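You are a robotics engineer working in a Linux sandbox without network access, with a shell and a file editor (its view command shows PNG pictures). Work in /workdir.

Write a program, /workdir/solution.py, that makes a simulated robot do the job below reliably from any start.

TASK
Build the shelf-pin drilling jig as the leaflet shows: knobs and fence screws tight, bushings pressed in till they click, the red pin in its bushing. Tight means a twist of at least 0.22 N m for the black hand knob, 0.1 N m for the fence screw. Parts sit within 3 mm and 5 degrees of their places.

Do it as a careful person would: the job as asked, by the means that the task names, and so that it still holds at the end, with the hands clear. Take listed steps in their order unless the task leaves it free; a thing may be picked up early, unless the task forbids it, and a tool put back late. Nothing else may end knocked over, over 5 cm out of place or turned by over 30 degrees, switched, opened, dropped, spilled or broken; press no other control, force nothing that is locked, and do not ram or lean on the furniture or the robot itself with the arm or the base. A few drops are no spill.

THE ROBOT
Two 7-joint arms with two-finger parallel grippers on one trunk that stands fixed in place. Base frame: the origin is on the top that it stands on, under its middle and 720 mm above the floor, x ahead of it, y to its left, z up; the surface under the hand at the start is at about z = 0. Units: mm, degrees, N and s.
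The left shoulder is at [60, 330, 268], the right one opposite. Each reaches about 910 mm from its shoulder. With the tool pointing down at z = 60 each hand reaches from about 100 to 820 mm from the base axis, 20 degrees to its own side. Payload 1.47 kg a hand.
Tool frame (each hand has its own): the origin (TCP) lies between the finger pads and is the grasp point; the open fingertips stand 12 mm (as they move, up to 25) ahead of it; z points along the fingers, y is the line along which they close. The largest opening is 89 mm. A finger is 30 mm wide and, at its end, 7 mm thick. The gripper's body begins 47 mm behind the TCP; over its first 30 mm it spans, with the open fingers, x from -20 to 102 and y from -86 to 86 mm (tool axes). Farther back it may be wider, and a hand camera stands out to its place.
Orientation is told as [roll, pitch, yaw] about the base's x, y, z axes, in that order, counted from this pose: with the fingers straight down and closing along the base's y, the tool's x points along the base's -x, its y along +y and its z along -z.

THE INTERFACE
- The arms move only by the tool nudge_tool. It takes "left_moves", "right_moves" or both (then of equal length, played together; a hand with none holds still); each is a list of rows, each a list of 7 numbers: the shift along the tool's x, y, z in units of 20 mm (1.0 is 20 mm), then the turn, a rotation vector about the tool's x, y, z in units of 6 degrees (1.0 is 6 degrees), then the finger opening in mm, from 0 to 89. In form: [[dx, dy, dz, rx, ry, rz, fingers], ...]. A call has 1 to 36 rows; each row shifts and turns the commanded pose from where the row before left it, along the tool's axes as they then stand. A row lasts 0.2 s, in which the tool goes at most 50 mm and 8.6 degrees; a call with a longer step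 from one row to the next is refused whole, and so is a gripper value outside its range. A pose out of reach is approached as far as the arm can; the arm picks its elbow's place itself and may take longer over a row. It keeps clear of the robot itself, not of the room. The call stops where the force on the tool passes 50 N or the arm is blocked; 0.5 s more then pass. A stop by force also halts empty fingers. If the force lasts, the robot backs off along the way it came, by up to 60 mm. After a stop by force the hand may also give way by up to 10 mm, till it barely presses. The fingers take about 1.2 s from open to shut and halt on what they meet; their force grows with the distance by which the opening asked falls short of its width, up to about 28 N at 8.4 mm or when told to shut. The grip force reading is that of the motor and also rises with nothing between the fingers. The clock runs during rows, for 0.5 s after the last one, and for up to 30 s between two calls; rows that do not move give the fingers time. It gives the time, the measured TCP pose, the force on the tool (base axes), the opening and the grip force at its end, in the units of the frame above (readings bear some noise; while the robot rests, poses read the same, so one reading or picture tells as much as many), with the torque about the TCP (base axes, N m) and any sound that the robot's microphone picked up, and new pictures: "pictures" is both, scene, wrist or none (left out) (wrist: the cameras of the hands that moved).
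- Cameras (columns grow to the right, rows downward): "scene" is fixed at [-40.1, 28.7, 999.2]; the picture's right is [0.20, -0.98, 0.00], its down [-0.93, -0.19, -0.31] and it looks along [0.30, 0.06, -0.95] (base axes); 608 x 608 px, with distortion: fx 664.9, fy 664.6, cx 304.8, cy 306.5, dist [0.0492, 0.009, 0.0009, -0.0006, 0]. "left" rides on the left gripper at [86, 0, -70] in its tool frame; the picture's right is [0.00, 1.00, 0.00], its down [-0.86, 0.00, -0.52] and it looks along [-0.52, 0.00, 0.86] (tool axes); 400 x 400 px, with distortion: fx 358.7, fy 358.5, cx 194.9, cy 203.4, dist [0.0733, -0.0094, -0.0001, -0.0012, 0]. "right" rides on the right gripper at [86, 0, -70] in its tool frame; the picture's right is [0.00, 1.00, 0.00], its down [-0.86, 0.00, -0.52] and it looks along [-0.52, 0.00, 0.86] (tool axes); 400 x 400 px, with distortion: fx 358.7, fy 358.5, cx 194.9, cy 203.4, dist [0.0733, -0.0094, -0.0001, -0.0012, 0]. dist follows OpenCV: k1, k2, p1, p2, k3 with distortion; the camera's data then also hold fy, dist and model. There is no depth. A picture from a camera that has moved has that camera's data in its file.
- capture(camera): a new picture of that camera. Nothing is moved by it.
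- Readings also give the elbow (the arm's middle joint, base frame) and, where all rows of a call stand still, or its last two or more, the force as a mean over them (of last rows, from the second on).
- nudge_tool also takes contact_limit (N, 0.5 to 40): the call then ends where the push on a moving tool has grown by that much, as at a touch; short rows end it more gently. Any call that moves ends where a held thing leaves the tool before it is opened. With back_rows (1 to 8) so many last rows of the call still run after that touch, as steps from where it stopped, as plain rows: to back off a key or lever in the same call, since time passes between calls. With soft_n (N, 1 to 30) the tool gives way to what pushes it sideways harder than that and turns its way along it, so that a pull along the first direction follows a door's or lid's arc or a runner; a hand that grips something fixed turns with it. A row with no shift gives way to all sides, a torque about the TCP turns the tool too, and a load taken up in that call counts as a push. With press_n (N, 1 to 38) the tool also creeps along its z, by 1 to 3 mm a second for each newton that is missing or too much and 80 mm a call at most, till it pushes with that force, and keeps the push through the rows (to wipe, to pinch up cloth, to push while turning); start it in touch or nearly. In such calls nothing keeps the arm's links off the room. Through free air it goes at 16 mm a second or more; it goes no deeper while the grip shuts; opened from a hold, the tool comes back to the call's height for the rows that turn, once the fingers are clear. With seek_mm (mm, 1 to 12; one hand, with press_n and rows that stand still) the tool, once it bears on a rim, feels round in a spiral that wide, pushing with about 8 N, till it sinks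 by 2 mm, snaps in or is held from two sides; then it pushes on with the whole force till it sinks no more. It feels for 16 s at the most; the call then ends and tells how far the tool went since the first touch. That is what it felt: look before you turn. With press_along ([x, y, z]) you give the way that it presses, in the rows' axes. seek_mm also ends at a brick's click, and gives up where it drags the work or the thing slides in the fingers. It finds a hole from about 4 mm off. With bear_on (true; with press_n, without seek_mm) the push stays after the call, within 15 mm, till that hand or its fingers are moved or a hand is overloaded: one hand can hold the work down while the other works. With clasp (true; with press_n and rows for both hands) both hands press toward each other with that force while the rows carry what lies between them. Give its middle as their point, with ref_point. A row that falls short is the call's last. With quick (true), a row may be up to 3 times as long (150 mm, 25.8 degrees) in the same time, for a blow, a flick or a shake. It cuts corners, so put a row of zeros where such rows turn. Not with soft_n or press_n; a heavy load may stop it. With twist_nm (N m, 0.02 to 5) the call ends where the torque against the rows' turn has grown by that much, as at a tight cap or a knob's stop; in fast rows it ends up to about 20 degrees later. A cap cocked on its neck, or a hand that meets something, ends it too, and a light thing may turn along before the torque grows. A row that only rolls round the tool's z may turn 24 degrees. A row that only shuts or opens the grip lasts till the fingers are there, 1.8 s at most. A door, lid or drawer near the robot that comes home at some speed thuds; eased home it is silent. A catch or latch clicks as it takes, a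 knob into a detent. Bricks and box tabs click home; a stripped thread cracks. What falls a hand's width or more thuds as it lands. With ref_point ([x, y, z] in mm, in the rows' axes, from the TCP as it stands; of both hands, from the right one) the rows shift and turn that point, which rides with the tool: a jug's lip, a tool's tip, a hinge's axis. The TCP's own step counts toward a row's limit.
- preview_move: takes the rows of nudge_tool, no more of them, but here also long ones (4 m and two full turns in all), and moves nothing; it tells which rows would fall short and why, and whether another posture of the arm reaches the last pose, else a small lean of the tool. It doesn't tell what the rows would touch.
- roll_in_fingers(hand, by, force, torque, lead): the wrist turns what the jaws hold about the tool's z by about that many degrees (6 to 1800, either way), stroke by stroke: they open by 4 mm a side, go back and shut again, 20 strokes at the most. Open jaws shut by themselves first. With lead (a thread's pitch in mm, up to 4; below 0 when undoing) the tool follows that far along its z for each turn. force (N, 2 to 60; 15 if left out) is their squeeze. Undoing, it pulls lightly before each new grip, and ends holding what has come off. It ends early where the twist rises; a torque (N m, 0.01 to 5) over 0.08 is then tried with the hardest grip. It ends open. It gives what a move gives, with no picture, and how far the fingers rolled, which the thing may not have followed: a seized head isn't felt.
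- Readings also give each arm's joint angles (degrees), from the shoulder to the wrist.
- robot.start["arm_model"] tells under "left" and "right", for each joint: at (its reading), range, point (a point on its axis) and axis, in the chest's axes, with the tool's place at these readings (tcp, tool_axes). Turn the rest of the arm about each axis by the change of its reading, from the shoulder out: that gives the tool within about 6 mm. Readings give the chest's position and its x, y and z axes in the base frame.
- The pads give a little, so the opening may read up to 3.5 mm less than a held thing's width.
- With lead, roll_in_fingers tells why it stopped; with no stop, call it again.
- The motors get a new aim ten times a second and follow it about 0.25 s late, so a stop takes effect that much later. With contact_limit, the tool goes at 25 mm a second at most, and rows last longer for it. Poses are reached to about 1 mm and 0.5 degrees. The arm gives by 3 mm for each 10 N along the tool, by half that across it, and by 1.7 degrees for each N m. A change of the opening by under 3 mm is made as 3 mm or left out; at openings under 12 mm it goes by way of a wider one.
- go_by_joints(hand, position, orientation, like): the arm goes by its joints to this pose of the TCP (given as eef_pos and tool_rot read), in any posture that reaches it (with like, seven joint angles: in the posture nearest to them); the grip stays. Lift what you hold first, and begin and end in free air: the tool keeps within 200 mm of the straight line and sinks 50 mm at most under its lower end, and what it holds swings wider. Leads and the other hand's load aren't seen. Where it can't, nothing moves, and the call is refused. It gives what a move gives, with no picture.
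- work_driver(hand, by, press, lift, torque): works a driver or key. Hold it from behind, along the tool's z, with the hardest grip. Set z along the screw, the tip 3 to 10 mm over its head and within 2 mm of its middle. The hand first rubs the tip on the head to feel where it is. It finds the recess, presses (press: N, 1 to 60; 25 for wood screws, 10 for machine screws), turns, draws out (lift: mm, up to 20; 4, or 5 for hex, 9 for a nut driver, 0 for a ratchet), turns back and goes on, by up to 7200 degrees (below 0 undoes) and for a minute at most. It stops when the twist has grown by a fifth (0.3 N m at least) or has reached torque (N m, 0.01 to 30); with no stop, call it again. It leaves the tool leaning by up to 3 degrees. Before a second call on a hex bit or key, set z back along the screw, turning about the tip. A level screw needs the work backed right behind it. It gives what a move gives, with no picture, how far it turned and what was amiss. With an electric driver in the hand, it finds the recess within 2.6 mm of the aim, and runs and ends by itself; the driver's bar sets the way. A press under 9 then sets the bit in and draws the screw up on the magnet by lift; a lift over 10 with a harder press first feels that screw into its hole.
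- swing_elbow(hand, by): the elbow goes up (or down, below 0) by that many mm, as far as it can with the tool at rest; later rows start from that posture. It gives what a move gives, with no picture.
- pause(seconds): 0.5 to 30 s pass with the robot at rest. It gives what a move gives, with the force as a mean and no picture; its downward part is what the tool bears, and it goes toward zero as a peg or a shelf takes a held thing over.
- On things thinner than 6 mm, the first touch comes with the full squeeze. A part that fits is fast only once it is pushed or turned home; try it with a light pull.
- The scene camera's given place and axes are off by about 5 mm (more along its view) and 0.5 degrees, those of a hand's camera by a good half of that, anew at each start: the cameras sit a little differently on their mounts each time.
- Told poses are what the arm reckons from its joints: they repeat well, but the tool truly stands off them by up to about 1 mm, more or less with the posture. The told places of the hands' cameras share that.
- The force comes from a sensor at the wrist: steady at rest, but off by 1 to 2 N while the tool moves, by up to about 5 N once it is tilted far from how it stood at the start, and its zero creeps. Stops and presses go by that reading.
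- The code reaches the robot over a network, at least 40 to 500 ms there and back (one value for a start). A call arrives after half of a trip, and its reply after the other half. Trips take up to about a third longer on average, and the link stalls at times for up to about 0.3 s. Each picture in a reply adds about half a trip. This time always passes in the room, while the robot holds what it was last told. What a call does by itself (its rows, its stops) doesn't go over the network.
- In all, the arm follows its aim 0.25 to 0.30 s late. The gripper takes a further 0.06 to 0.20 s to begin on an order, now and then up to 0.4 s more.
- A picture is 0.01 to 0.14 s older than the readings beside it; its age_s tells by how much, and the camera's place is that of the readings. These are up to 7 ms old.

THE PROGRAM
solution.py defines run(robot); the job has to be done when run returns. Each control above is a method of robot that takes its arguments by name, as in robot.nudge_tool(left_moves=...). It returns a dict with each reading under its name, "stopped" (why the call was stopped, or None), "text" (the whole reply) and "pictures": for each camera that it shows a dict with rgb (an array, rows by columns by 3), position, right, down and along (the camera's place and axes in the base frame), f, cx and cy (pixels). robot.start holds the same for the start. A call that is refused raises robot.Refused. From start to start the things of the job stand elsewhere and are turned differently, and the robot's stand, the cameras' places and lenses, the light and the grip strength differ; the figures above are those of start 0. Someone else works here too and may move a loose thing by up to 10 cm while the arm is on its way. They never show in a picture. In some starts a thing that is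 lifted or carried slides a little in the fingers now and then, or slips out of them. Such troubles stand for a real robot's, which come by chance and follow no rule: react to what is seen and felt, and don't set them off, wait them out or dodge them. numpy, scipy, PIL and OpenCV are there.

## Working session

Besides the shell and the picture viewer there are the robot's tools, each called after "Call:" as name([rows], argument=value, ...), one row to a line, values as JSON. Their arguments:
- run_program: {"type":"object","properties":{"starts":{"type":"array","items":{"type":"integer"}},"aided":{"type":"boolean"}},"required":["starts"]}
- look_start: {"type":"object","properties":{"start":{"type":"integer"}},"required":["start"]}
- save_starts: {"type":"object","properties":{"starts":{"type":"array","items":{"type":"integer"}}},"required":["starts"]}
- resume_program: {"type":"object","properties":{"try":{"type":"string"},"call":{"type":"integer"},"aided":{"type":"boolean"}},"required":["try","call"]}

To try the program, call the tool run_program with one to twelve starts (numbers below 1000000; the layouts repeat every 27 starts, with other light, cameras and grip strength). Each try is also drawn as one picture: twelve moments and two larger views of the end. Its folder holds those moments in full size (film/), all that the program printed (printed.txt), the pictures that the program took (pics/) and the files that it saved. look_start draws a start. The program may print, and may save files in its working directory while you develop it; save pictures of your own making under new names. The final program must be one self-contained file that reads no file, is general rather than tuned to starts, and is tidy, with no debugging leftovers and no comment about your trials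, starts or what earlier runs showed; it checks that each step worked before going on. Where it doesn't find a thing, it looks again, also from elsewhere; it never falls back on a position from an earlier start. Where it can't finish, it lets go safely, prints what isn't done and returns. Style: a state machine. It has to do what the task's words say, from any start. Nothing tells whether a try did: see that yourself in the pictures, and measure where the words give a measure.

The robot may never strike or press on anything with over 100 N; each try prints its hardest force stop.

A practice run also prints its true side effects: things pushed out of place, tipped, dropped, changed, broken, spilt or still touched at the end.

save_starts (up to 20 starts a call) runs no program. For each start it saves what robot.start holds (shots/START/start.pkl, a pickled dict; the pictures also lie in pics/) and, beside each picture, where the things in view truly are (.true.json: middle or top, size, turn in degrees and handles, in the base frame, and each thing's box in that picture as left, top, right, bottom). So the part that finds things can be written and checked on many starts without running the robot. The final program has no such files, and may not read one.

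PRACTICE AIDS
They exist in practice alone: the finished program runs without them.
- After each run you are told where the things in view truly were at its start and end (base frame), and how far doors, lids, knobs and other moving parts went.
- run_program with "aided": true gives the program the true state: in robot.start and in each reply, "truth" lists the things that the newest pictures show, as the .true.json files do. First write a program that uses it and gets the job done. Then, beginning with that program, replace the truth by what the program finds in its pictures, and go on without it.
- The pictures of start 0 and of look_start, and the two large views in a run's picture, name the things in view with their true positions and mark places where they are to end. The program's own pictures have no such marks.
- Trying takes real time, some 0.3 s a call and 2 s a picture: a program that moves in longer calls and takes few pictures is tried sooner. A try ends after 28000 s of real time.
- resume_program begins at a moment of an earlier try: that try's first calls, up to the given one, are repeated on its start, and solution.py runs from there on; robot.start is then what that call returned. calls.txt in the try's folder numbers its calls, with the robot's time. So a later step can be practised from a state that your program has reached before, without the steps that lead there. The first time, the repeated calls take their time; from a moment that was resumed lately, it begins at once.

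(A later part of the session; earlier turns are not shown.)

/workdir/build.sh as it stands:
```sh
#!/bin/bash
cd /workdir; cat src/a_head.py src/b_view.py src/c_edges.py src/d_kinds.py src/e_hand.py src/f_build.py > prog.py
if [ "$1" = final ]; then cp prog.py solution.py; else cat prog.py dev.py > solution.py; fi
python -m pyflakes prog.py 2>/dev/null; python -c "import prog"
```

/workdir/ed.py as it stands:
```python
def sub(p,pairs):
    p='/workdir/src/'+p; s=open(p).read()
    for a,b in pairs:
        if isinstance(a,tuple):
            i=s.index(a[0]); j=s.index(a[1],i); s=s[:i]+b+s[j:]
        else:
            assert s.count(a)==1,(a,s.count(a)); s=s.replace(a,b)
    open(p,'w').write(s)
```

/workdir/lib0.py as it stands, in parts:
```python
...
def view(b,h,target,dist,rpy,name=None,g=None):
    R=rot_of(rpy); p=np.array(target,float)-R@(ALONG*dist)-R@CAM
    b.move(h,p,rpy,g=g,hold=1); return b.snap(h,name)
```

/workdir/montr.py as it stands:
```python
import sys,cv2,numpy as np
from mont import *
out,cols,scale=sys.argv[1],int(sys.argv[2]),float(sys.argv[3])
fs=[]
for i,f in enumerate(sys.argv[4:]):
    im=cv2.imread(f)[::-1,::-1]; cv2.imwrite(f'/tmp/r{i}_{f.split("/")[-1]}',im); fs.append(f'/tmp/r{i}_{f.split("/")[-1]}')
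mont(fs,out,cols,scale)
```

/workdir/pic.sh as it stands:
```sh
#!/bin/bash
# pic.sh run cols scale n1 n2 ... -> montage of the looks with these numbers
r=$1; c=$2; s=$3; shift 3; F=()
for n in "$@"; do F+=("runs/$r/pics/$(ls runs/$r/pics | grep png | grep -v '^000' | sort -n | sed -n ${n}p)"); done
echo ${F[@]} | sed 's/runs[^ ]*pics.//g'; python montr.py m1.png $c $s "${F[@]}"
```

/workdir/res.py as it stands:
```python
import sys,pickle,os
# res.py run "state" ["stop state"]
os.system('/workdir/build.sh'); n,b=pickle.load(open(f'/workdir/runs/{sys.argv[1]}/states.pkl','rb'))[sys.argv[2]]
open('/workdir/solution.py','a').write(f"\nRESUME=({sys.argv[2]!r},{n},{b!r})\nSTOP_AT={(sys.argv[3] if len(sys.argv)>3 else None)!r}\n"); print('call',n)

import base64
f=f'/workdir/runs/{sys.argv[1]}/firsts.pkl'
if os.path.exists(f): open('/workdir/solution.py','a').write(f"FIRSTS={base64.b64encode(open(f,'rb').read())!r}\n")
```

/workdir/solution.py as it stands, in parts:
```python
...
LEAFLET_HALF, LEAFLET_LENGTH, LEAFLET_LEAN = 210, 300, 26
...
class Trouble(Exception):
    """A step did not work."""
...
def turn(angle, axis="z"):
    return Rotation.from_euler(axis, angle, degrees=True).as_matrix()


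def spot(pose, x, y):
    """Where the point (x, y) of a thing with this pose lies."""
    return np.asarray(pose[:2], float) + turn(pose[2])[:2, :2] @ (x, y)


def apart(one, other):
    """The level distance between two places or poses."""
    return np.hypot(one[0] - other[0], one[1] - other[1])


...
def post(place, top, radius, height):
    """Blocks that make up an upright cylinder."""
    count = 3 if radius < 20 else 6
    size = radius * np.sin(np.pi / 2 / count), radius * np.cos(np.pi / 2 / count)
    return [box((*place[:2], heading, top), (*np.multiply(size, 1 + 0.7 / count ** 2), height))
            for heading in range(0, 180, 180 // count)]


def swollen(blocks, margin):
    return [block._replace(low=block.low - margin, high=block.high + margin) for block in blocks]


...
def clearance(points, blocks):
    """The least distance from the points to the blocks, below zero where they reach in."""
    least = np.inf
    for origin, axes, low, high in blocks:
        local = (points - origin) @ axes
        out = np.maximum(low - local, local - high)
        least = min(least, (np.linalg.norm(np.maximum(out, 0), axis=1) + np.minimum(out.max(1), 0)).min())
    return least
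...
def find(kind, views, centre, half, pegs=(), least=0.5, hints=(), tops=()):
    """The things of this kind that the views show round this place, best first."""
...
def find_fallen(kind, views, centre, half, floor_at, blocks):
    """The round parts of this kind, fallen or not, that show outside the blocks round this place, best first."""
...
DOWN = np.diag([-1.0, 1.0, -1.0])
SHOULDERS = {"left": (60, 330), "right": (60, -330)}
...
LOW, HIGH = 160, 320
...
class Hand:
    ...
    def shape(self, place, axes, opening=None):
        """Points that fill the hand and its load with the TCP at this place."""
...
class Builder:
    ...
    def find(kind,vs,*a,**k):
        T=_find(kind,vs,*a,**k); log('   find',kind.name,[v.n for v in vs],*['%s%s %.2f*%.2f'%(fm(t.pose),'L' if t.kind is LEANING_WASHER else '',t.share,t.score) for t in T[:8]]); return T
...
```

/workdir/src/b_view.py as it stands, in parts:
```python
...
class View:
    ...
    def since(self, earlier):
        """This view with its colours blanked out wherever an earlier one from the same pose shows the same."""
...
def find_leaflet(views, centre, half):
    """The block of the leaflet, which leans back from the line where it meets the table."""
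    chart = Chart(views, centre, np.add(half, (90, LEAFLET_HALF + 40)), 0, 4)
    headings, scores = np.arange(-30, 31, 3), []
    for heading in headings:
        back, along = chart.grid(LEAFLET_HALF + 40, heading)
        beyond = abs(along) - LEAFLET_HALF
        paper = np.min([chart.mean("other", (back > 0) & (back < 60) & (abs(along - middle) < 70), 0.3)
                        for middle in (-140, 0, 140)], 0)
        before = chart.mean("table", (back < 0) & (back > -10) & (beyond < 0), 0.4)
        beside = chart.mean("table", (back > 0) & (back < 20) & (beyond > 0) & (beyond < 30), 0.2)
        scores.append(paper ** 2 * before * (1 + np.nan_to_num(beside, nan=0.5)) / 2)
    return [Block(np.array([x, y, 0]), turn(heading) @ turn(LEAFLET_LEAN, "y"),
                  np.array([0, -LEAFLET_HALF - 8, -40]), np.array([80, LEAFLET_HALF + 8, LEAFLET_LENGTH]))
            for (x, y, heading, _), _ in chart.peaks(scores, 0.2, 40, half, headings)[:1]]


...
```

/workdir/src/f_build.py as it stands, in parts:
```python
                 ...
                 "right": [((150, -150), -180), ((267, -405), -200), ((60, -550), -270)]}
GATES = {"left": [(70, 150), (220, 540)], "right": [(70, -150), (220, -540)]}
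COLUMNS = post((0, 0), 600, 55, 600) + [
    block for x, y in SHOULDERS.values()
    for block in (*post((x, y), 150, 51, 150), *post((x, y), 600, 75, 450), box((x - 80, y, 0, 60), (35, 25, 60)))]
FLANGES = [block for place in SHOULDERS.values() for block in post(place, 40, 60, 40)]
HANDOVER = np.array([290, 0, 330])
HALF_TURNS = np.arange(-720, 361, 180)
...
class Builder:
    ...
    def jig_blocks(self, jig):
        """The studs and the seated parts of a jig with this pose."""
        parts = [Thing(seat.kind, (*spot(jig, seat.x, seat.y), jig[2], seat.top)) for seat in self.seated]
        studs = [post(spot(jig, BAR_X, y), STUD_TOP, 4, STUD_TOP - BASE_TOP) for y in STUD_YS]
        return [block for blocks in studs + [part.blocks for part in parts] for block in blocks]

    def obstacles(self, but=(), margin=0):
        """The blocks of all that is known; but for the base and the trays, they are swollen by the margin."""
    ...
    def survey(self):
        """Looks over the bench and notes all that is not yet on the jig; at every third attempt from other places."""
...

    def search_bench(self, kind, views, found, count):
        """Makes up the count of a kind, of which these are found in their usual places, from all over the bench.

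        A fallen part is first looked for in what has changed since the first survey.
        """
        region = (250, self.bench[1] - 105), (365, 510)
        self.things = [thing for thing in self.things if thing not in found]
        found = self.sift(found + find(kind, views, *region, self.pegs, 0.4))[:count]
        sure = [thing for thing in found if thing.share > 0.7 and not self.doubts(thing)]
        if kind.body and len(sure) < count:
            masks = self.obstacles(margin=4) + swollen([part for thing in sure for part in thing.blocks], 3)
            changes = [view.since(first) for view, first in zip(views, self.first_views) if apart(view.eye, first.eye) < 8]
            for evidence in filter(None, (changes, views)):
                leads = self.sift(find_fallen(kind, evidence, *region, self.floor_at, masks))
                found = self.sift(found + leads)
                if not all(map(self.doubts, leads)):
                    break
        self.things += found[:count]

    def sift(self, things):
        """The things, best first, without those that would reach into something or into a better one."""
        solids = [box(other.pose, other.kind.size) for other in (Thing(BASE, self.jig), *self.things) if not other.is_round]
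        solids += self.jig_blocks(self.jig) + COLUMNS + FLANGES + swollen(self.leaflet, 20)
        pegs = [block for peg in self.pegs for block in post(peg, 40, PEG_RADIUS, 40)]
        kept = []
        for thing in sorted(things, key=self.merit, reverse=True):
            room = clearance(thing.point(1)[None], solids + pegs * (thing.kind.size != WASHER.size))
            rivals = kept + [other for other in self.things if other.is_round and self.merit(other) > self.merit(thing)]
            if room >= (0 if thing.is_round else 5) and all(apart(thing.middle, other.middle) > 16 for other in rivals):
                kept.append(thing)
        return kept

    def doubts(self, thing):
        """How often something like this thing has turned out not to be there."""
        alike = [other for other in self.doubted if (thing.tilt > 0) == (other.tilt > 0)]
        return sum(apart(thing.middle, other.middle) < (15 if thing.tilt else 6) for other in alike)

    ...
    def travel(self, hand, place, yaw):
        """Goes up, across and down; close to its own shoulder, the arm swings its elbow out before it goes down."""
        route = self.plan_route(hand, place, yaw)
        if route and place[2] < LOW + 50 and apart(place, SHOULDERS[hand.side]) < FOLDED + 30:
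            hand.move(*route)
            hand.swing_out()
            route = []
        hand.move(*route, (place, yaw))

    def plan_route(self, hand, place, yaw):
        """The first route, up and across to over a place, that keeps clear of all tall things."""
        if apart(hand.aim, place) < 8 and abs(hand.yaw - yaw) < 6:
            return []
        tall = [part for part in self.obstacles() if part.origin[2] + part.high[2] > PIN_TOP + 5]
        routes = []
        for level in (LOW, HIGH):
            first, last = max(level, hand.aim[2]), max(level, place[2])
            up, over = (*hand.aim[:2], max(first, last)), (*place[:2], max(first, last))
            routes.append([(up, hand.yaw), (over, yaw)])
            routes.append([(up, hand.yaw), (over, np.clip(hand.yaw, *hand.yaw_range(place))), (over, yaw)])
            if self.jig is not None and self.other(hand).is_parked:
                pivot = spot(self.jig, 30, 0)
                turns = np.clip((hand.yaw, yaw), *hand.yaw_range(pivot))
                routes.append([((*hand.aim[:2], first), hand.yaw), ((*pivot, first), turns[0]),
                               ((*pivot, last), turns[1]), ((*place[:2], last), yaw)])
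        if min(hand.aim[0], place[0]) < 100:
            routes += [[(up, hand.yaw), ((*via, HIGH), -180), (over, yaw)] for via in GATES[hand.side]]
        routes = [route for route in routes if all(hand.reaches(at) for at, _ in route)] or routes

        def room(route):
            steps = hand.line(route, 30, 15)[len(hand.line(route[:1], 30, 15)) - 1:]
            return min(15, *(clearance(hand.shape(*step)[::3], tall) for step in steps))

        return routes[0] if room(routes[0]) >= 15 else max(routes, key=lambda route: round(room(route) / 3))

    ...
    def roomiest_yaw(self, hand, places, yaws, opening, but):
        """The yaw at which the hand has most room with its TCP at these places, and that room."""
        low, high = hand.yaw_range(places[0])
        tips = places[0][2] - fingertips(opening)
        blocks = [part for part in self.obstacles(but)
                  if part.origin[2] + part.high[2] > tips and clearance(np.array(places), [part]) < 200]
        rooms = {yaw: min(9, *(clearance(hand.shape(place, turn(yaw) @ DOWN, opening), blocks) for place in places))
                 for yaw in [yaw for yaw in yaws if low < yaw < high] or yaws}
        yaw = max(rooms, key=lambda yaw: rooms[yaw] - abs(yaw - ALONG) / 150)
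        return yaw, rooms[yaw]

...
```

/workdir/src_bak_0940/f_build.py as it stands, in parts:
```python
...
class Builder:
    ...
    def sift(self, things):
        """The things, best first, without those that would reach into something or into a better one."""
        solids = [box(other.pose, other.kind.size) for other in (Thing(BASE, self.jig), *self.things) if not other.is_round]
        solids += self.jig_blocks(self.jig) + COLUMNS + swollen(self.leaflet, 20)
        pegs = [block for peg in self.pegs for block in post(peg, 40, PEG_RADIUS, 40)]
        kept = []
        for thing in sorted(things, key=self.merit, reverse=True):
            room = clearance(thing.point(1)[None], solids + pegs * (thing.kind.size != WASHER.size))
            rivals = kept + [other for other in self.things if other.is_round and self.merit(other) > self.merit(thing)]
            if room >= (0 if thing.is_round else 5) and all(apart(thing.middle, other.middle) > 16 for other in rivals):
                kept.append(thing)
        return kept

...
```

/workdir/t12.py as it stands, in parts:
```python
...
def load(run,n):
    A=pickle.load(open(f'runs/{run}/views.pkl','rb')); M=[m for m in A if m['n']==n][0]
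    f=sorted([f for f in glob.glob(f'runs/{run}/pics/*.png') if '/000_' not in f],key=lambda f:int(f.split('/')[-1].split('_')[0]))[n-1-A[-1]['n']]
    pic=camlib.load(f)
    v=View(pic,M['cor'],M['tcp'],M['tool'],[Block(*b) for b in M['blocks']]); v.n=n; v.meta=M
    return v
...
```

```bash
cd /workdir && R=056_start261; grep -n "force on the tool \(passed\|was\|rea\)\|STOP" runs/$R/trace.txt | grep -v "changed by\|torque\|twist" | cut -c1-260 | head; awk '/^==/{s=$0} /^!!|   fallen|reach_in.grip|take_fallen|      T.* (8|10|13|14|11)\.0\]/{print}' runs/$R/trace.txt | grep -v "T .*fence\|T guide" | sed 's/\] \[[-0-9. ]*\] F.* w / w /; s/J\[.*//; s/Trouble//; s/^ *//; s/head [-0-9]* //' | cut -c1-90 | head -120 | paste -sd';' | fold -w 3000
```

```text
845:#634 1316 l insert.seek [247.4 -19.1 85.3] [0.0 0.3 -89.9] F[0.6 0.3 2.2] Tz0.01 w 18.1 J[67 -6 -0]  STOP stopped in row 2 (left hand): it sank and bears again, or is held from two sides; the commanded pose is now the measured one
853:#641 1329 l press.slide [248.5 -20.6 89.7] [-0.1 -0.1 -89.9] F[0.4 0.0 1.7] Tz0.01 w 0.0 J[67 -5 0] snap STOP stopped in row 17 (left hand): the force on the tool passed its limit at 50 N (the readings are from after the stop); the commanded pose is now th
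1263:#948 2051 r press.slide [251.7 106.5 89.5] [0.1 0.0 -90.7] F[0.5 -1.4 -0.4] Tz0.00 w 0.0 J[59 7 -3] snap STOP stopped in row 16 (right hand): the force on the tool passed its limit at 50 N (the readings are from after the stop); the commanded pose is now 
1279:#954 2067 l settle.move [612.9 262.0 213.6] [5.8 -1.2 -89.6] F[-1.7 -1.7 -4.7] Tz0.01 w 27.6 J[46 -43 14]  STOP stopped in row 11 (left hand): the force on the tool passed its limit at 50 N (the readings are from after the stop); the commanded pose is now
1673:#1225 2684 l stand_up.swing [154.8 330.1 29.5] [0.3 -23.5 -179.7] F[1.2 0.7 1.8] Tz0.06 w 9.9 J[52 -85 -66]  STOP stopped in row 1 (left hand): the arm was blocked (arm near the robot's body); the commanded pose is now the measured one
T jig spacer [353.0, 278.0, 10.0] -93.0 0;T jig spacer [349.0, 345.0, 10.0] -69.0 0;T black hand knob [407.0, 287.0, 11.0] -93.0 0;!! fit spacer 1 ('the fingers do not get round the spacer');T jig spacer [363.0, 306.0, 10.0] -98.0 0;!! fit spacer 1 ('the fingers do not get round the spacer');T jig spacer [363.0, 304.0, 10.0] -96.0 0;!! fit spacer 1 ('the spacer has slipped (put)');T jig spacer [153.0, 363.0, 10.0] 146.0 0;#238 503 l reach_in.grip [160.7 365.0 30.7 w 27.6 ;T jig spacer [147.0, 69.0, 10.0] 56.0 0;fallen spacer  [147.8 69.7 10.0] tilt 0 q 0.87;fallen spacer [87, 88, 89, 90] [147.8 69.6 10.0] tilt 0 q 0.89;!! fit spacer 2 ('the spacer has slipped (put)');T jig spacer [-20.0, 143.0, 10.0] -74.0 0;!! start knob 1 ('the knob has slipped (put)');#488 1026 l reach_in.grip [117.9 427.1 30.5 w 34.0 ;fallen knob  [168.9 75.4 11.2] tilt 0 q 0.86;fallen knob [149, 150, 151, 152] [169.1 75.5 11.2] tilt 0 q 0.88;!! press in bushing 1 ('the bushing has slipped (put)');T drill bushing [141.0, 282.0, 13.0] 150.0 0;fallen bushing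  [254.2 265.7 20.5] tilt 0 q 0.63;fallen bushing [174, 175, 176, 177] [254.2 265.7 20.5] tilt 0 q 0.69;!! press in bushing 2 ('the bushing has slipped (put)');T drill bushing [126.0, 395.0, 13.0] -135.0 0;!! press in bushing 3 ('the bushing has slipped (put)');T drill bushing [30.0, 560.0, 13.0] 180.0 0;fallen bushing  [16.2 -366.6 8.3] tilt 80 q 0.58;fallen bushing  [18.9 369.0 8.3] tilt 80 q 0.57;fallen bushing  [21.7 288.8 12.5] tilt 180 q 0.59;fallen bushing  [22.5 -287.9 8.3] tilt 80 q 0.57;fallen bushing  [111.6 -333.6 8.3] tilt 80 q 0.52;fallen bushing  [60.1 278.8 8.3] tilt 80 q 0.52;fallen bushing  [83.6 284.5 8.3] tilt 80 q 0.54;fallen bushing  [604.2 269.0 8.3] tilt 80 q 0.55;fallen bushing  [42.4 377.2 8.3] tilt 80 q 0.49;fallen bushing  [103.7 304.6 8.3] tilt 80 q 0.53;#785 1636 l reach_in.grip [136.2 401.5 31.1 w 18.1 ;T drill bushing [147.0, 80.0, 8.0] 67.0 80;fallen bushing  [146.9 80.8 8.3] tilt 80 q 0.61;fallen bushing [222, 223, 224, 225] [147.8 81.0 8.3] tilt 80 q 0.64;#868 1847 l reach_in.grip [153.3 283.8 29.4 w 17.6 ;T drill bushing [129.0, 82.0, 8.0] -3.0 80;fallen bushing  [129.3 82.0 8.3] tilt 80 q 0.63;fallen bushing [230, 231, 232, 233] [129.6 82.2 8.3] tilt 80 q 0.67;T drill bushing [141.0, 94.0, 8.0] -156.0 80;fallen bushing  [140.9 94.6 8.3] tilt 80 q 0.65;fallen bushing [234, 235, 236, 237] [141.1 94.9 8.3] tilt 80 q 0.70;fallen bushing  [607.0 259.7 8.3] tilt 80 q 0.41;fallen bushing [239] [601.8 259.7 8.3] tilt 80 q 0.58;!! press in bushing 6 ('the left hand was stopped on its way');fallen bushing  [558.0 277.5 8.3] tilt 80 q 0.59;fallen bushing  [587.7 281.8 8.3] tilt 80 q 0.45;fallen bushing  [556.8 276.4 8.3] tilt 80 q 0.58;fallen bushing  [15.1 -365.9 8.3] tilt 80 q 0.59;fallen bushing  [18.8 369.1 8.3] tilt 80 q 0.58;fallen bushing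  [21.6 287.6 8.3] tilt 80 q 0.59;fallen bushing  [82.6 283.7 8.3] tilt 80 q 0.56;fallen bushing  [22.6 -287.7 8.3] tilt 80 q 0.58;fallen bushing  [111.4 -33
6.8 8.3] tilt 80 q 0.51;fallen bushing  [51.5 271.5 12.5] tilt 0 q 0.49;fallen bushing  [104.0 305.5 8.3] tilt 80 q 0.51;fallen bushing  [39.8 383.6 8.3] tilt 80 q 0.52;#995 2164 l reach_in.grip [100.7 245.5 30.3 w 0.0 ;!! press in bushing 6 ('the fingers missed the bushing');fallen bushing  [559.2 279.5 8.3] tilt 80 q 0.56;fallen bushing  [18.8 -369.6 8.3] tilt 80 q 0.58;fallen bushing  [18.8 369.1 8.3] tilt 80 q 0.58;fallen bushing  [19.5 289.6 8.3] tilt 80 q 0.56;fallen bushing  [26.4 -283.7 8.3] tilt 80 q 0.61;fallen bushing  [74.3 280.5 8.3] tilt 80 q 0.52;fallen bushing  [85.4 -374.4 8.3] tilt 80 q 0.51;fallen bushing  [104.8 -354.9 8.3] tilt 80 q 0.54;fallen bushing  [103.6 304.4 8.3] tilt 80 q 0.55;fallen bushing  [52.5 272.1 12.5] tilt 0 q 0.50;#1041 2272 l reach_in.grip [141.0 282.8 30.1 w 0.0 ;!! press in bushing 6 ('the fingers missed the bushing');fallen bushing  [558.5 277.7 8.3] tilt 80 q 0.62;fallen bushing  [595.3 282.0 8.3] tilt 80 q 0.41;fallen bushing  [558.4 284.6 8.3] tilt 80 q 0.57;fallen bushing  [15.9 -366.3 8.3] tilt 80 q 0.59;fallen bushing  [19.0 369.6 8.3] tilt 80 q 0.57;fallen bushing  [24.3 286.9 12.5] tilt 180 q 0.55;fallen bushing  [23.6 -286.9 8.3] tilt 80 q 0.58;fallen bushing  [83.6 284.5 8.3] tilt 80 q 0.55;fallen bushing  [53.4 272.1 12.5] tilt 0 q 0.50;fallen bushing  [111.6 -332.8 8.3] tilt 80 q 0.50;fallen bushing  [103.2 304.4 8.3] tilt 80 q 0.51;fallen bushing  [41.7 377.2 8.3] tilt 80 q 0.50;#1086 2369 r reach_in.grip [162.2 -336.7 48.0 w 0.0 ;!! press in bushing 6 ('the fingers missed the bushing');fallen bushing  [557.9 277.6 8.3] tilt 80 q 0.60;fallen bushing  [586.0 274.9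 8.3] tilt 80 q 0.41;fallen bushing  [557.8 277.8 8.3] tilt 80 q 0.58;fallen bushing  [15.7 -366.4 8.3] tilt 80 q 0.58;fallen bushing  [19.0 370.0 8.3] tilt 80 q 0.59;fallen bushing  [25.5 284.7 8.3] tilt 80 q 0.58;fallen bushing  [83.1 284.5 8.3] tilt 80 q 0.56;fallen bushing  [22.2 -287.9 8.3] tilt 80 q 0.58;fallen bushing  [64.4 279.1 8.3] tilt 80 q 0.53;fallen bushing  [111.7 -334.7 8.3] tilt 80 q 0.52;fallen bushing  [103.7 304.7 8.3] tilt 80 q 0.53;fallen bushing  [40.6 384.0 8.3] tilt 80 q 0.51;#1132 2479 l reach_in.grip [68.3 237.1 30.1 w 0.0 ;!! press in bushing 6 ('the fingers missed the bushing');fallen bushing  [558.6 277.6 8.3] tilt 80 q 0.56;fallen bushing  [15.7 -366.0 8.3] tilt 80 q 0.59;fallen bushing  [18.9 370.1 8.3] tilt 80 q 0.58;fallen bushing  [103.2 -356.1 8.3] tilt 80 q 0.53;fallen bushing  [21.8 288.5 12.5] tilt 180 q 0.56;fallen bushing  [23.4 -286.4 8.3] tilt 80 q 0.58;fallen bushing  [83.9 284.9 8.3] tilt 80 q 0.56;fallen bushing  [106.9 311.6 8.3] tilt 80 q 0.48;fallen bushing  [52.5 272.2 12.5] tilt 0 q 0.50;fallen bushing  [111.6 -331.2 8.3] tilt 80 q 0.51;#1178 2580 r reach_in.grip [145.7 -383.7 48.1 w 0.0 ;!! press in bushing 6 ('the fingers missed the bushing');fallen bushing  [558.7 277.8 8.3] tilt 80 q 0.61;fallen bushing  [588.1 282.9 8.3] tilt 80 q 0.39;fallen bushing  [558.1 277.2 8.3] tilt 80
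 q 0.56
```

```bash
cd /workdir && R=056_start261; sed -n '/== fit spacer 1/,/(put)/p' runs/$R/trace.txt | grep "spacer\|pinch\|STOP\|knob" | grep -v "^==" | cut -c1-170 | head -30
```

```text
   find spacer [28, 29] [354.0 278.0 0.0 20.0] 0.77*1.00
#76 172 l pinch.settle [354.4 277.6 54.4] [-0.1 -0.1 -170.0] F[0.0 0.1 0.6] Tz0.00 w 39.2 J[44 -38 -18]  
#77 172 l pinch.settle [353.0 277.5 54.5] [0.1 0.1 -170.0] F[-0.3 0.1 0.6] Tz0.00 w 39.2 J[44 -38 -18]  
#78 173 l pinch.settle [354.5 277.3 54.4] [0.1 0.1 -170.0] F[0.1 -0.4 0.6] Tz0.00 w 39.2 J[44 -38 -18]  
#79 174 l pinch.settle [354.3 277.3 54.4] [0.1 0.1 -170.0] F[0.0 -0.1 0.8] Tz0.01 w 39.2 J[44 -38 -18]  
#80 177 l pinch.slide [354.1 277.0 44.3] [0.1 0.1 -170.0] F[-0.2 -0.1 1.6] Tz0.01 w 39.2 J[45 -39 -16]  STOP stopped in row 8 (left hand): the force on the tool changed b
#81 178 l pinch.slide [354.1 277.0 44.3] [0.1 0.1 -170.0] F[-0.2 0.0 1.4] Tz0.00 w 39.2 J[45 -39 -16]  STOP stopped in row 3 (left hand): the force on the tool changed by
!! fit spacer 1 Trouble('the fingers do not get round the spacer')
      T jig spacer [363.0, 306.0, 10.0] -98.0 0
   find spacer [31, 32, 33, 34, 35] [349.5 346.1 0.0 20.0] 0.95*0.95 [363.9 306.8 0.0 20.0] 0.92*0.97
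   find knob [31, 32, 33, 34, 35] [465.7 383.7 0.0 22.5] 1.00*1.00 [408.3 287.5 0.0 22.5] 0.99*0.83
   find spacer [31, 32, 33, 34, 35, 36, 37, 38, 39, 40, 41, 42, 43, 44] [349.5 346.2 0.0 20.0] 0.94*0.95 [363.8 307.0 0.0 20.0] 0.89*0.97
   find spacer [45, 46, 47, 48] [349.3 346.0 0.0 20.0] 0.79*0.95
   find spacer [49, 50] [349.6 346.2 0.0 20.0] 0.81*0.99
#132 280 l pinch.settle [349.1 345.3 55.3] [-0.3 0.2 -170.0] F[-0.5 0.2 0.4] Tz-0.01 w 33.6 J[30 -38 -21]  
#133 283 l pinch.slide [349.9 345.3 37.3] [-0.2 0.2 -170.0] F[-0.9 0.2 1.8] Tz-0.02 w 33.6 J[32 -40 -18]  STOP stopped in row 11 (left hand): the force on the tool change
#134 284 l pinch.slide [349.6 345.4 37.3] [-0.2 0.2 -170.0] F[-0.2 0.1 1.0] Tz0.00 w 33.6 J[32 -40 -18]  STOP stopped in row 4 (left hand): the force on the tool changed 
!! fit spacer 1 Trouble('the fingers do not get round the spacer')
      T jig spacer [363.0, 304.0, 10.0] -96.0 0
   find spacer [52, 53, 54, 55, 56] [364.0 305.1 0.0 20.0] 0.94*0.97 [349.6 346.3 0.0 20.0] 0.93*0.96
   find knob [52, 53, 54, 55, 56] [465.8 383.9 0.0 22.5] 1.00*0.96 [408.1 287.7 0.0 22.5] 1.00*0.84
   find spacer [52, 53, 54, 55, 56, 57, 58, 59, 60, 61, 62, 63, 64, 65] [363.9 305.2 0.0 20.0] 0.94*0.98 [349.5 346.4 0.0 20.0] 0.94*0.96
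   find spacer [66, 67, 68, 69] [363.5 304.9 0.0 20.0] 0.77*0.96
   find spacer [70, 71] [363.3 305.1 0.0 20.0] 0.86*1.00
#184 389 l pinch.settle [363.5 303.7 54.5] [0.1 -0.1 -40.3] F[0.3 0.2 0.7] Tz-0.02 w 38.8 J[19 -15 -6]  
#185 390 l pinch.settle [363.0 304.6 54.7] [0.1 -0.1 -39.8] F[0.1 0.1 0.9] Tz0.00 w 38.8 J[18 -15 -6]  
#186 393 l pinch.slide [363.0 304.8 31.5] [0.1 0.0 -39.9] F[0.2 -0.1 1.1] Tz0.00 w 38.4 J[19 -15 -4]  
#187 394 l pinch.grip [363.2 304.8 31.8] [0.1 0.0 -39.9] F[0.3 -0.3 1.3] Tz0.01 w 28.0 J[19 -15 -4]  
!! fit spacer 1 Trouble('the spacer has slipped (put)')
#246 527 l set_down.slide [147.6 72.3 36.6] [0.1 -0.2 109.2] F[0.4 0.3 1.0] Tz0.01 w 27.6 J[99 -33 -19]  STOP stopped in row 32 (left hand): the force on the tool changed
```

```bash
cd /workdir && python - <<'E'
from ed import sub
sub('b_view.py',[("np.array([80, LEAFLET_HALF + 8, LEAFLET_LENGTH])","np.array([250, LEAFLET_HALF + 8, LEAFLET_LENGTH])")])
sub('f_build.py',[
(('    def search_bench(','    def sift('),'''    def search_bench(self, kind, views, found, count):
        """Makes up the count of a kind, of which these are found in their usual places, from all over the bench.

        A fallen part is first looked for, further afield, in what has changed since the first survey.
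        """
        region = spot(self.bench, 30, -65), (240, 470)
        self.things = [thing for thing in self.things if thing not in found]
        found = self.sift(found + find(kind, views, *region, self.pegs, 0.4))[:count]
        sure = [thing for thing in found if thing.share > 0.7 and not self.doubts(thing)]
        if kind.body and len(sure) < count:
            masks = self.obstacles(margin=4) + swollen([part for thing in sure for part in thing.blocks], 3)
            changes = [view.since(first) for view, first in zip(views, self.first_views) if apart(view.eye, first.eye) < 8]
            leads = self.sift(find_fallen(kind, changes, *WITHIN_REACH, self.floor_at, masks)) if changes else []
            if all(map(self.doubts, leads)):
                leads += find_fallen(kind, views, *region, self.floor_at, masks + swollen(FLANGES, 6))
            found = self.sift(found + leads)
        self.things += found[:count]

'''),
("FLANGES = [block for place in SHOULDERS.values() for block in post(place, 40, 60, 40)]\n",
 "FLANGES = [block for place in SHOULDERS.values() for block in post(place, 12, 60, 12)]\nWITHIN_REACH = (270, 0), (390, 680)\n"),
("self.jig_blocks(self.jig) + COLUMNS + FLANGES + swollen","self.jig_blocks(self.jig) + COLUMNS + swollen"),
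('''        route = self.plan_route(hand, place, yaw)
        if route and''','''        if self.leaflet and clearance(hand.shape(place, turn(yaw) @ DOWN), self.leaflet) < -10:
            raise Trouble(f"the {hand.side} hand has no room by the leaflet")
        route = self.plan_route(hand, place, yaw)
        if route and'''),
])
E
./build.sh; cat put.txt >> solution.py; cat >> solution.py <<'E'
PLAN=[('spacer','xy',-70,120),('knob','xy',30,560),('knob','xy',560,360),('bushing','col',80,100),('pin','col',10,120),('screw','col',-30,115)]
SKIP=('washer','tighten','drive','driver','bushing 2','bushing 3','bushing 4','bushing 5')
E
```

```text
(no output)
```

Call:
run_program(starts=[262], aided=true)

```text
start 262: the program ran to its end; ended at 1038 s after 499 calls; force stops 0; side effects: none; picture: runs/057_start262/film.png
truly, at the start (base frame, mm): jig base middle [270.0, 60.0, 37.0], turned -90.0 degrees; guide bar middle [385.0, 40.0, 9.0], turned -91.0 degrees; jig fence middle [443.0, -9.0, 10.0], turned -90.0 degrees; jig spacer middle [396.0, 225.0, 10.0], turned -107.0 degrees; fender washer middle [272.0, -170.0, 19.0], turned -91.0 degrees; jig spacer middle [371.0, 283.0, 10.0], turned -76.0 degrees; fender washer middle [254.0, -225.0, 29.0], turned -90.0 degrees; index pin middle [306.0, -245.0, 26.0], turned -90.0 degrees; drill bushing middle [254.0, 365.0, 21.0], turned -90.0 degrees; drill bushing middle [254.0, 315.0, 21.0], turned -90.0 degrees; drill bushing middle [254.0, 265.0, 21.0], turned -90.0 degrees; drill bushing middle [306.0, 365.0, 21.0], turned -90.0 degrees; drill bushing middle [306.0, 315.0, 21.0], turned -90.0 degrees; drill bushing middle [306.0, 265.0, 21.0], turned -90.0 degrees; black hand knob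 middle [445.0, 290.0, 11.0], turned -99.0 degrees; fence screw middle [306.0, -145.0, 21.0], turned -90.0 degrees
truly, at the end (base frame, mm): jig base middle [270.0, 60.0, 37.0], turned -90.0 degrees; guide bar middle [385.0, 40.0, 9.0], turned -91.0 degrees; jig fence middle [443.0, -9.0, 10.0], turned -90.0 degrees; jig spacer middle [396.0, 225.0, 10.0], turned -107.0 degrees; fender washer middle [272.0, -170.0, 19.0], turned -91.0 degrees; jig spacer middle [-70.0, 119.0, 10.0], turned -162.0 degrees; fender washer middle [254.0, -225.0, 29.0], turned -90.0 degrees; index pin middle [306.0, -245.0, 26.0], turned -90.0 degrees; drill bushing middle [254.0, 365.0, 21.0], turned -90.0 degrees; drill bushing middle [254.0, 315.0, 21.0], turned -90.0 degrees; drill bushing middle [254.0, 265.0, 21.0], turned -90.0 degrees; drill bushing middle [306.0, 365.0, 21.0], turned -90.0 degrees; drill bushing middle [306.0, 315.0, 21.0], turned -90.0 degrees; drill bushing middle [306.0, 265.0, 21.0], turned -90.0 degrees; black hand knob middle [445.0, 290.0, 11.0], turned -99.0 degrees; fence screw middle [306.0, -145.0, 21.0], turned -90.0 degrees
fit spacer 1: the spacer has slipped (put)
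fit spacer 1: the left hand did not get to its place
fit spacer 1: the right hand did not get to its place
fit spacer 1: the left hand did not get to its place
fit spacer 1: the right hand did not get to its place
fit spacer 1: the left hand did not get to its place
fit spacer 1: the right hand did not get to its place
fit spacer 1: the left hand did not get to its place
fit spacer 1: the right hand did not get to its place
fit spacer 1: the left hand did not get to its place
fit spacer 1: the right hand did not get to its place
fit spacer 1: the left hand did not get to its place
Not done: "fit spacer 1" and all that follows it.
calls 499 t 1037.6 cpu 140
```

```bash
cd /workdir && R=057_start262; awk '/\(put\)/{n++} n' runs/$R/trace.txt | grep -v "   look\|   find [^s]\|      T" | sed -n '2,8p;22,52p' | cut -c1-150; python - <<'E'
import pickle
for m in pickle.load(open('runs/057_start262/views.pkl','rb'))[13:27]: print(m['n'],m['tcp'].round(),end=';')
E
./pic.sh $R 3 1 19 20 21 25 26 27
```

```text
#83 183 l travel.move [299.9 540.6 320.0] [-0.2 0.1 -89.9] F[-0.1 0.1 0.5] Tz0.00 w 36.5 J[20 -41 -29]  
#84 184 l travel.move [300.0 540.1 320.1] [-0.1 0.2 -90.0] F[-0.2 0.2 0.5] Tz0.00 w 36.5 J[20 -41 -29]  
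#85 187 l travel.move [330.1 180.0 319.8] [-0.1 0.1 -89.9] F[0.3 -0.1 -0.2] Tz0.01 w 88.8 J[32 -2 -1]  
#87 191 l travel.move [300.0 396.9 320.6] [-0.1 0.0 -89.9] F[0.3 0.0 0.4] Tz0.00 w 88.8 J[23 -23 -18]  
#89 193 l travel.move [350.4 477.6 320.2] [-0.1 0.0 -89.9] F[-0.1 -0.1 0.4] Tz0.00 w 88.8 J[25 -37 -23]  
#91 195 l travel.move [399.8 396.2 320.6] [-0.1 0.1 -90.0] F[-0.1 0.0 0.1] Tz0.00 w 88.8 J[31 -32 -16]  
#93 198 l travel.move [399.3 187.0 320.3] [0.0 0.0 -90.3] F[0.1 0.0 0.5] Tz0.00 w 88.8 J[39 -13 -5]  
   find screw [40, 41] [306.2 -142.8 0.0 38.0] 0.81*0.91 [306.6 -192.8 0.0 38.0] 0.76*0.86 [256.2 -162.3 0.0 38.0] 0.59*0.70 [276.4 -169.4 0.0 38.0] 0
   find spacer [31, 32, 33, 34, 35, 36, 37, 38, 39, 40, 41, 42, 43, 44] [397.1 226.0 0.0 20.0] 0.55*0.73
   fallen spacer  [-68.0 117.2 10.0] head 100 tilt 0 q 0.78
== fit spacer 1 call 116 t 230.4
#117 246 r travel.move [300.7 -540.3 321.1] [-0.1 0.0 -90.0] F[-0.5 0.1 0.0] Tz-0.02 w 88.8 J[36 -46 -38]  
#118 248 r unwind.take_posture [301.0 -540.2 320.9] [-0.2 -0.3 -90.0] F[-0.3 -0.1 0.3] Tz-0.01 w 88.8 J[10 -35 -23]  
#119 255 l travel.move [-66.2 116.1 128.4] [0.0 -0.2 -138.0] F[0.2 0.1 0.3] Tz0.00 w 38.4 J[72 50 44]  
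#121 259 l travel.move [-67.9 117.0 160.2] [0.1 0.1 119.3] F[0.0 -0.2 0.4] Tz0.00 w 38.4 J[93 28 23]  
!! fit spacer 1 OutOfReach('the left hand did not get to its place')
#122 268 l travel.move [300.6 298.8 321.0] [-0.1 -0.2 -90.0] F[0.3 0.2 0.3] Tz-0.01 w 38.4 J[30 -14 -10]  
#123 271 l travel.move [300.2 538.9 320.9] [0.2 0.0 -90.0] F[0.4 0.5 0.2] Tz0.00 w 38.4 J[24 -42 -31]  
#124 275 l travel.move [329.6 178.9 320.0] [0.2 0.0 -90.0] F[-0.2 0.0 0.5] Tz0.00 w 88.8 J[36 -5 -3]  
#126 279 l travel.move [277.7 424.6 320.0] [-0.2 -0.2 -90.1] F[0.2 -0.2 0.3] Tz0.00 w 88.8 J[24 -27 -23]  
#128 281 l travel.move [328.7 504.8 320.1] [0.2 0.0 -90.1] F[0.2 -0.2 0.1] Tz-0.01 w 88.8 J[28 -41 -29]  
#130 283 l travel.move [377.8 423.8 320.6] [0.0 0.1 -90.0] F[0.1 0.0 -0.1] Tz-0.01 w 88.8 J[35 -37 -22]  
#132 285 l travel.move [378.1 214.2 320.1] [0.0 0.1 -90.0] F[-0.2 -0.1 0.1] Tz-0.01 w 88.8 J[44 -19 -9]  
#134 287 l travel.move [308.2 214.3 319.8] [0.0 0.1 -90.0] F[0.2 0.0 0.2] Tz0.00 w 88.8 J[44 -13 -9]  
#136 291 l travel.move [150.4 149.2 321.2] [0.2 -0.2 -179.9] F[0.3 0.1 0.4] Tz0.00 w 88.8 J[77 -8 -6]  
#138 294 l travel.move [268.1 405.2 320.7] [-0.1 -0.1 -160.1] F[0.2 0.3 0.3] Tz0.00 w 88.8 J[61 -33 -36]  
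#140 297 l travel.move [60.2 549.5 320.4] [0.2 0.1 -90.2] F[0.1 0.2 0.2] Tz-0.01 w 88.8 J[20 -29 -42]  
#142 300 l travel.move [300.8 539.4 319.8] [0.0 -0.1 -90.1] F[0.4 0.1 0.5] Tz0.00 w 88.8 J[46 -46 -44]  
#143 302 l unwind.take_posture [300.5 539.5 319.6] [0.1 -0.2 -90.2] F[0.3 -0.1 0.1] Tz0.00 w 88.8 J[10 -36 -23]  
#144 304 r travel.move [307.4 -355.4 321.2] [0.2 0.3 -90.0] F[-0.2 -0.9 -0.3] Tz-0.02 w 88.8 J[14 -13 -9]  
#146 306 r travel.move [257.5 -136.1 321.3] [0.0 0.3 -90.0] F[-0.2 -0.5 0.0] Tz-0.02 w 88.8 J[24 14 10]  
#148 308 r travel.move [357.6 -105.9 321.4] [0.0 0.3 -90.0] F[-0.5 -0.4 -0.2] Tz-0.02 w 88.8 J[20 14 5]  
#150 312 r travel.move [150.0 -151.1 320.8] [0.2 0.1 -180.0] F[-0.3 -0.4 -0.2] Tz-0.02 w 88.8 J[8 26 24]  
#152 315 r travel.move [267.2 -405.7 320.5] [0.0 0.1 160.2] F[-0.5 -0.4 0.0] Tz-0.02 w 88.8 J[-7 -8 -6]  
#154 318 r travel.move [59.9 -550.6 321.0] [0.1 -0.1 89.9] F[-0.3 -0.5 0.0] Tz-0.02 w 88.8 J[-42 -25 -22]  
   find spacer [47, 48, 49, 50, 51] [397.2 226.4 0.0 20.0] 0.45*0.70
   find screw [56, 57] [306.2 -142.7 0.0 38.0] 0.90*0.91 [306.5 -192.9 0.0 38.0] 0.86*0.86 [443.4 -98.8 0.0 38.0] 0.90*0.52 [256.2 -161.5 0.0 38.0] 0.
   find spacer [47, 48, 49, 50, 51, 52, 53, 54, 55, 56, 57, 58, 59, 60] [397.2 226.4 0.0 20.0] 0.46*0.70
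14 [301. 397. 320.];15 [350. 478. 320.];16 [400. 398. 320.];17 [399. 187. 320.];18 [330. 187. 320.];19 [150. 150. 320.];20 [267. 406. 320.];21 [ 60. 550. 320.];22 [ 329. -383.  320.];23 [ 279. -162.  320.];24 [ 380. -133.  320.];25 [ 150. -151.  320.];26 [ 266. -406.  319.];27 [  59. -549.  320.];066_left.png 069_left.png 071_left.png 083_right.png 086_right.png 088_right.png
```

View /workdir/m1.png

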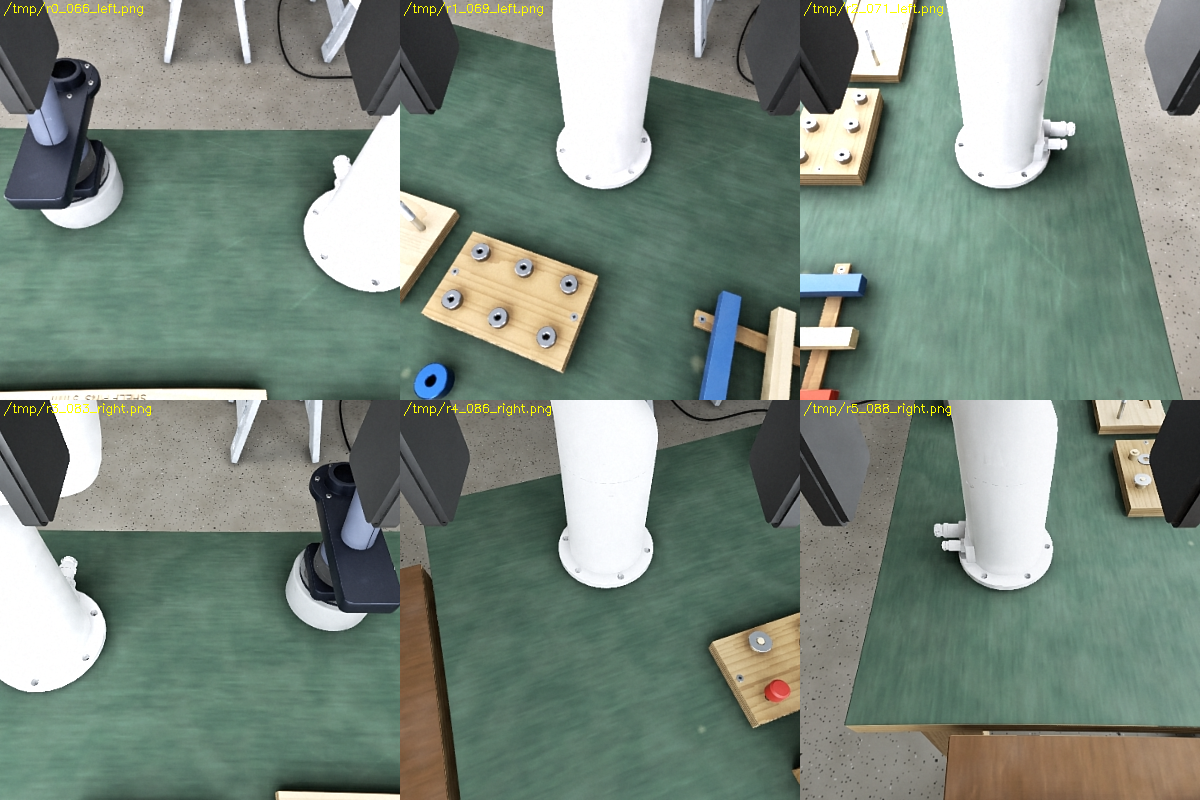

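```bash
cd /workdir && python - <<'E'
from ed import sub
sub('f_build.py',[
('''        rooms = {yaw: min(9, *(clearance(hand.shape(place, turn(yaw) @ DOWN, opening), blocks) for place in places))
                 for yaw in [yaw for yaw in yaws if low < yaw < high] or yaws}
''','''
        def room(yaw):
            sweep = np.linspace(GATE_YAW, yaw, 8) if places[0][0] < REAR else []
            return min(9, *(clearance(hand.shape(place, turn(yaw) @ DOWN, opening), blocks) for place in places),
                       *(clearance(hand.shape(places[0], turn(angle) @ DOWN, opening), POLE) for angle in sweep))

        rooms = {yaw: room(yaw) for yaw in [yaw for yaw in yaws if low < yaw < high] or yaws}
'''),
('''        if min(hand.aim[0], place[0]) < 100:
            routes += [[(up, hand.yaw), ((*via, HIGH), -180), (over, yaw)] for via in GATES[hand.side]]
''','''        if min(hand.aim[0], place[0]) < REAR:
            routes += [[(up, hand.yaw), ((*gate, HIGH), GATE_YAW), (over, yaw)] for gate in GATES[hand.side]]
'''),
('''GATES = {"left": [(70, 150), (220, 540)], "right": [(70, -150), (220, -540)]}
COLUMNS = post((0, 0), 600, 55, 600) + [
''','''# The bench's rear begins at this x; a hand gets there by a gate on either side of its own column.
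REAR, GATE_YAW, GATES = 100, -180, {"left": [(70, 150), (220, 540)], "right": [(70, -150), (220, -540)]}
POLE = post((0, 0), 600, 55, 600)
COLUMNS = POLE + [
''')])
E
python res.py 057_start262 "fit spacer 1+1"; cat put.txt >> solution.py; cat >> solution.py <<'E'
PLAN=[('knob','xy',30,560),('knob','xy',560,360),('bushing','col',80,100),('pin','col',10,120),('screw','col',-30,115)]
SKIP=('washer','tighten','drive','driver','bushing 2','bushing 3','bushing 4','bushing 5')
E
ls -la solution.py
```

```text
call 116
-rw-r--r-- 1 agent agent 4636881 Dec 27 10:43 solution.py
```

Call:
resume_program(try="057_start262", call=116, aided=true)

```text
start 262: the program ran to its end; ended at 1714 s after 728 calls; force stops 1, the hardest at 50 N; side effects: none; picture: runs/058_start262/film.png
truly, at the start (base frame, mm): jig base middle [270.0, 60.0, 37.0], turned -90.0 degrees; guide bar middle [385.0, 40.0, 9.0], turned -91.0 degrees; jig fence middle [443.0, -9.0, 10.0], turned -90.0 degrees; jig spacer middle [396.0, 225.0, 10.0], turned -107.0 degrees; fender washer middle [272.0, -170.0, 19.0], turned -91.0 degrees; jig spacer middle [371.0, 283.0, 10.0], turned -76.0 degrees; fender washer middle [254.0, -225.0, 29.0], turned -90.0 degrees; index pin middle [306.0, -245.0, 26.0], turned -90.0 degrees; drill bushing middle [254.0, 365.0, 21.0], turned -90.0 degrees; drill bushing middle [254.0, 315.0, 21.0], turned -90.0 degrees; drill bushing middle [254.0, 265.0, 21.0], turned -90.0 degrees; drill bushing middle [306.0, 365.0, 21.0], turned -90.0 degrees; drill bushing middle [306.0, 315.0, 21.0], turned -90.0 degrees; drill bushing middle [306.0, 265.0, 21.0], turned -90.0 degrees; black hand knob middle [445.0, 290.0, 11.0], turned -99.0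 degrees; fence screw middle [306.0, -145.0, 21.0], turned -90.0 degrees
truly, at the end (base frame, mm): jig base middle [271.0, 60.0, 37.0], turned -91.0 degrees; guide bar middle [249.0, 60.0, 47.0], turned -91.0 degrees; jig fence middle [296.0, 60.0, 24.0], turned -91.0 degrees; fender washer middle [272.0, -170.0, 19.0], turned -91.0 degrees; fender washer middle [254.0, -225.0, 29.0], turned -90.0 degrees; index pin middle [250.0, 140.0, 59.0], turned -150.0 degrees; drill bushing middle [250.0, 140.0, 53.0], turned -91.0 degrees; drill bushing middle [248.0, -20.0, 53.0], turned -89.0 degrees; drill bushing middle [306.0, 365.0, 21.0], turned -90.0 degrees; drill bushing middle [306.0, 315.0, 21.0], turned -90.0 degrees; drill bushing middle [306.0, 265.0, 21.0], turned -90.0 degrees; black hand knob middle [248.0, -65.0, 76.0], turned 21.0 degrees; fence screw middle [296.0, -10.0, 27.0], turned -175.0 degrees; black hand knob middle [251.0, 185.0, 76.0], turned 26.0 degrees; fence screw middle [297.0, 130.0, 27.0], turned -89.0 degrees; pressure bar middle [283.0, 520.0, 15.0], turned -90.0 degrees
start knob 1: the knob has slipped (put)
start knob 2: the left hand has no room by the leaflet
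press in bushing 1: the bushing has slipped (put)
fit pin 1: the pin has slipped (put)
set screw 1: the screw has slipped (put)
set screw 2: the fingers missed the screw
set screw 2: the screw is not where it was
The jig is built.
calls 844 t 1713.5 cpu 108
```

```bash
cd /workdir && R=058_start262; grep "passed its limit" runs/$R/trace.txt | cut -c1-120; sed -n '/== set screw 1/,$p' runs/$R/trace.txt | awk '/^!!|^==|   fallen|reach_in|take_fallen|find screw|      T fence screw/{print}' | sed 's/\] \[[-0-9. ]*\] F.* w / w /; s/J\[.*//; s/Trouble//; s/^ *//; s/head [-0-9]* //' | cut -c1-150
```

```text
#484 947 l press.slide [247.9 140.9 89.9] [-0.1 0.4 -89.2] F[-0.9 1.3 2.0] Tz-0.01 w 0.0 J[55 -11 -8] snap STOP stopped 
== set screw 1 call 600 t 1191.4
find screw [104, 105] [305.9 -143.0 0.0 38.0] 0.86*0.92
!! set screw 1 ('the screw has slipped (put)')
T fence screw [157.0, -388.0, 4.0] -140.0 84
find screw [116, 117] [306.4 -192.8 0.0 38.0] 0.90*0.89 [256.5 -162.0 0.0 38.0] 0.64*0.69 [163.6 -353.5 0.0 38.0] 0.80*0.51 [275.9 -169.7 0.0 38.0] 0.
find screw [107, 108, 109, 110, 111, 112, 113, 114, 115, 116, 117, 118, 119, 120] [506.5 65.8 0.0 38.0] 0.81*0.42 [306.5 -192.7 0.0 38.0] 0.55*0.62 [3
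== set screw 1 call 654 t 1279.2
find screw [121, 122, 123] [305.1 -194.3 0.0 38.0] 0.55*0.85
find screw [124, 125] [306.1 -193.1 0.0 38.0] 0.91*0.89
== set screw 2 call 688 t 1354.0
#692 1365 r reach_in.swing [199.1 -362.6 93.9 w 59.5 
#693 1370 r fetch.reach_in [174.0 -356.5 35.1 w 59.5 
#694 1372 r reach_in.grip [173.9 -356.5 35.0 w 0.0 
!! set screw 2 ('the fingers missed the screw')
find screw [137, 138] [256.1 -162.6 0.0 38.0] 0.64*0.68 [162.9 -352.6 0.0 38.0] 0.70*0.55 [277.2 -169.5 0.0 38.0] 0.57*0.55 [285.4 -246.4 0.0 38.0] 0.
find screw [128, 129, 130, 131, 132, 133, 134, 135, 136, 137, 138, 139, 140, 141] [506.8 65.8 0.0 38.0] 0.83*0.42 [306.8 265.7 0.0 38.0] 0.60*0.49 [30
fallen screw  [157.4 -386.7 4.8] tilt 84 q 0.59
== set screw 2 call 731 t 1432.5
#735 1450 r reach_in.swing [189.0 -406.2 94.0 w 60.0 
#736 1456 r fetch.reach_in [164.6 -391.8 30.3 w 60.0 
#737 1458 r reach_in.grip [164.7 -391.7 30.3 w 10.4 
#738 1460 r fetch.reach_in [186.8 -404.8 37.5 w 10.4 
T fence screw [142.0, -129.0, 4.0] 160.0 84
find screw [142, 143, 144]
!! set screw 2 ('the screw is not where it was')
find screw [155, 156] [256.2 -161.2 0.0 38.0] 0.77*0.68 [154.6 -132.5 0.0 38.0] 0.55*0.60 [275.0 -168.1 0.0 38.0] 0.50*0.54 [272.7 -153.7 0.0 38.0] 0.
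find screw [146, 147, 148, 149, 150, 151, 152, 153, 154, 155, 156, 157, 158, 159] [507.3 65.8 0.0 38.0] 0.92*0.42 [306.3 315.4 0.0 38.0] 0.62*0.47 [30
fallen screw  [143.0 -127.9 4.8] tilt 84 q 0.55
== set screw 2 call 794 t 1579.9
find screw [160, 161, 162, 163]
fallen screw  [141.9 -127.2 4.8] tilt 84 q 0.52
fallen screw [160, 161, 162, 163] [141.9 -127.5 4.8] tilt 84 q 0.58
T fence screw [298.0, -10.0, 124.0] -175.0 0
== take the driver call 842 t 1707.0
== drive screw 1 call 842 t 1707.0
== drive screw 2 call 842 t 1707.0
== put the driver back call 842 t 1707.0
== withdraw call 842 t 1707.0
```

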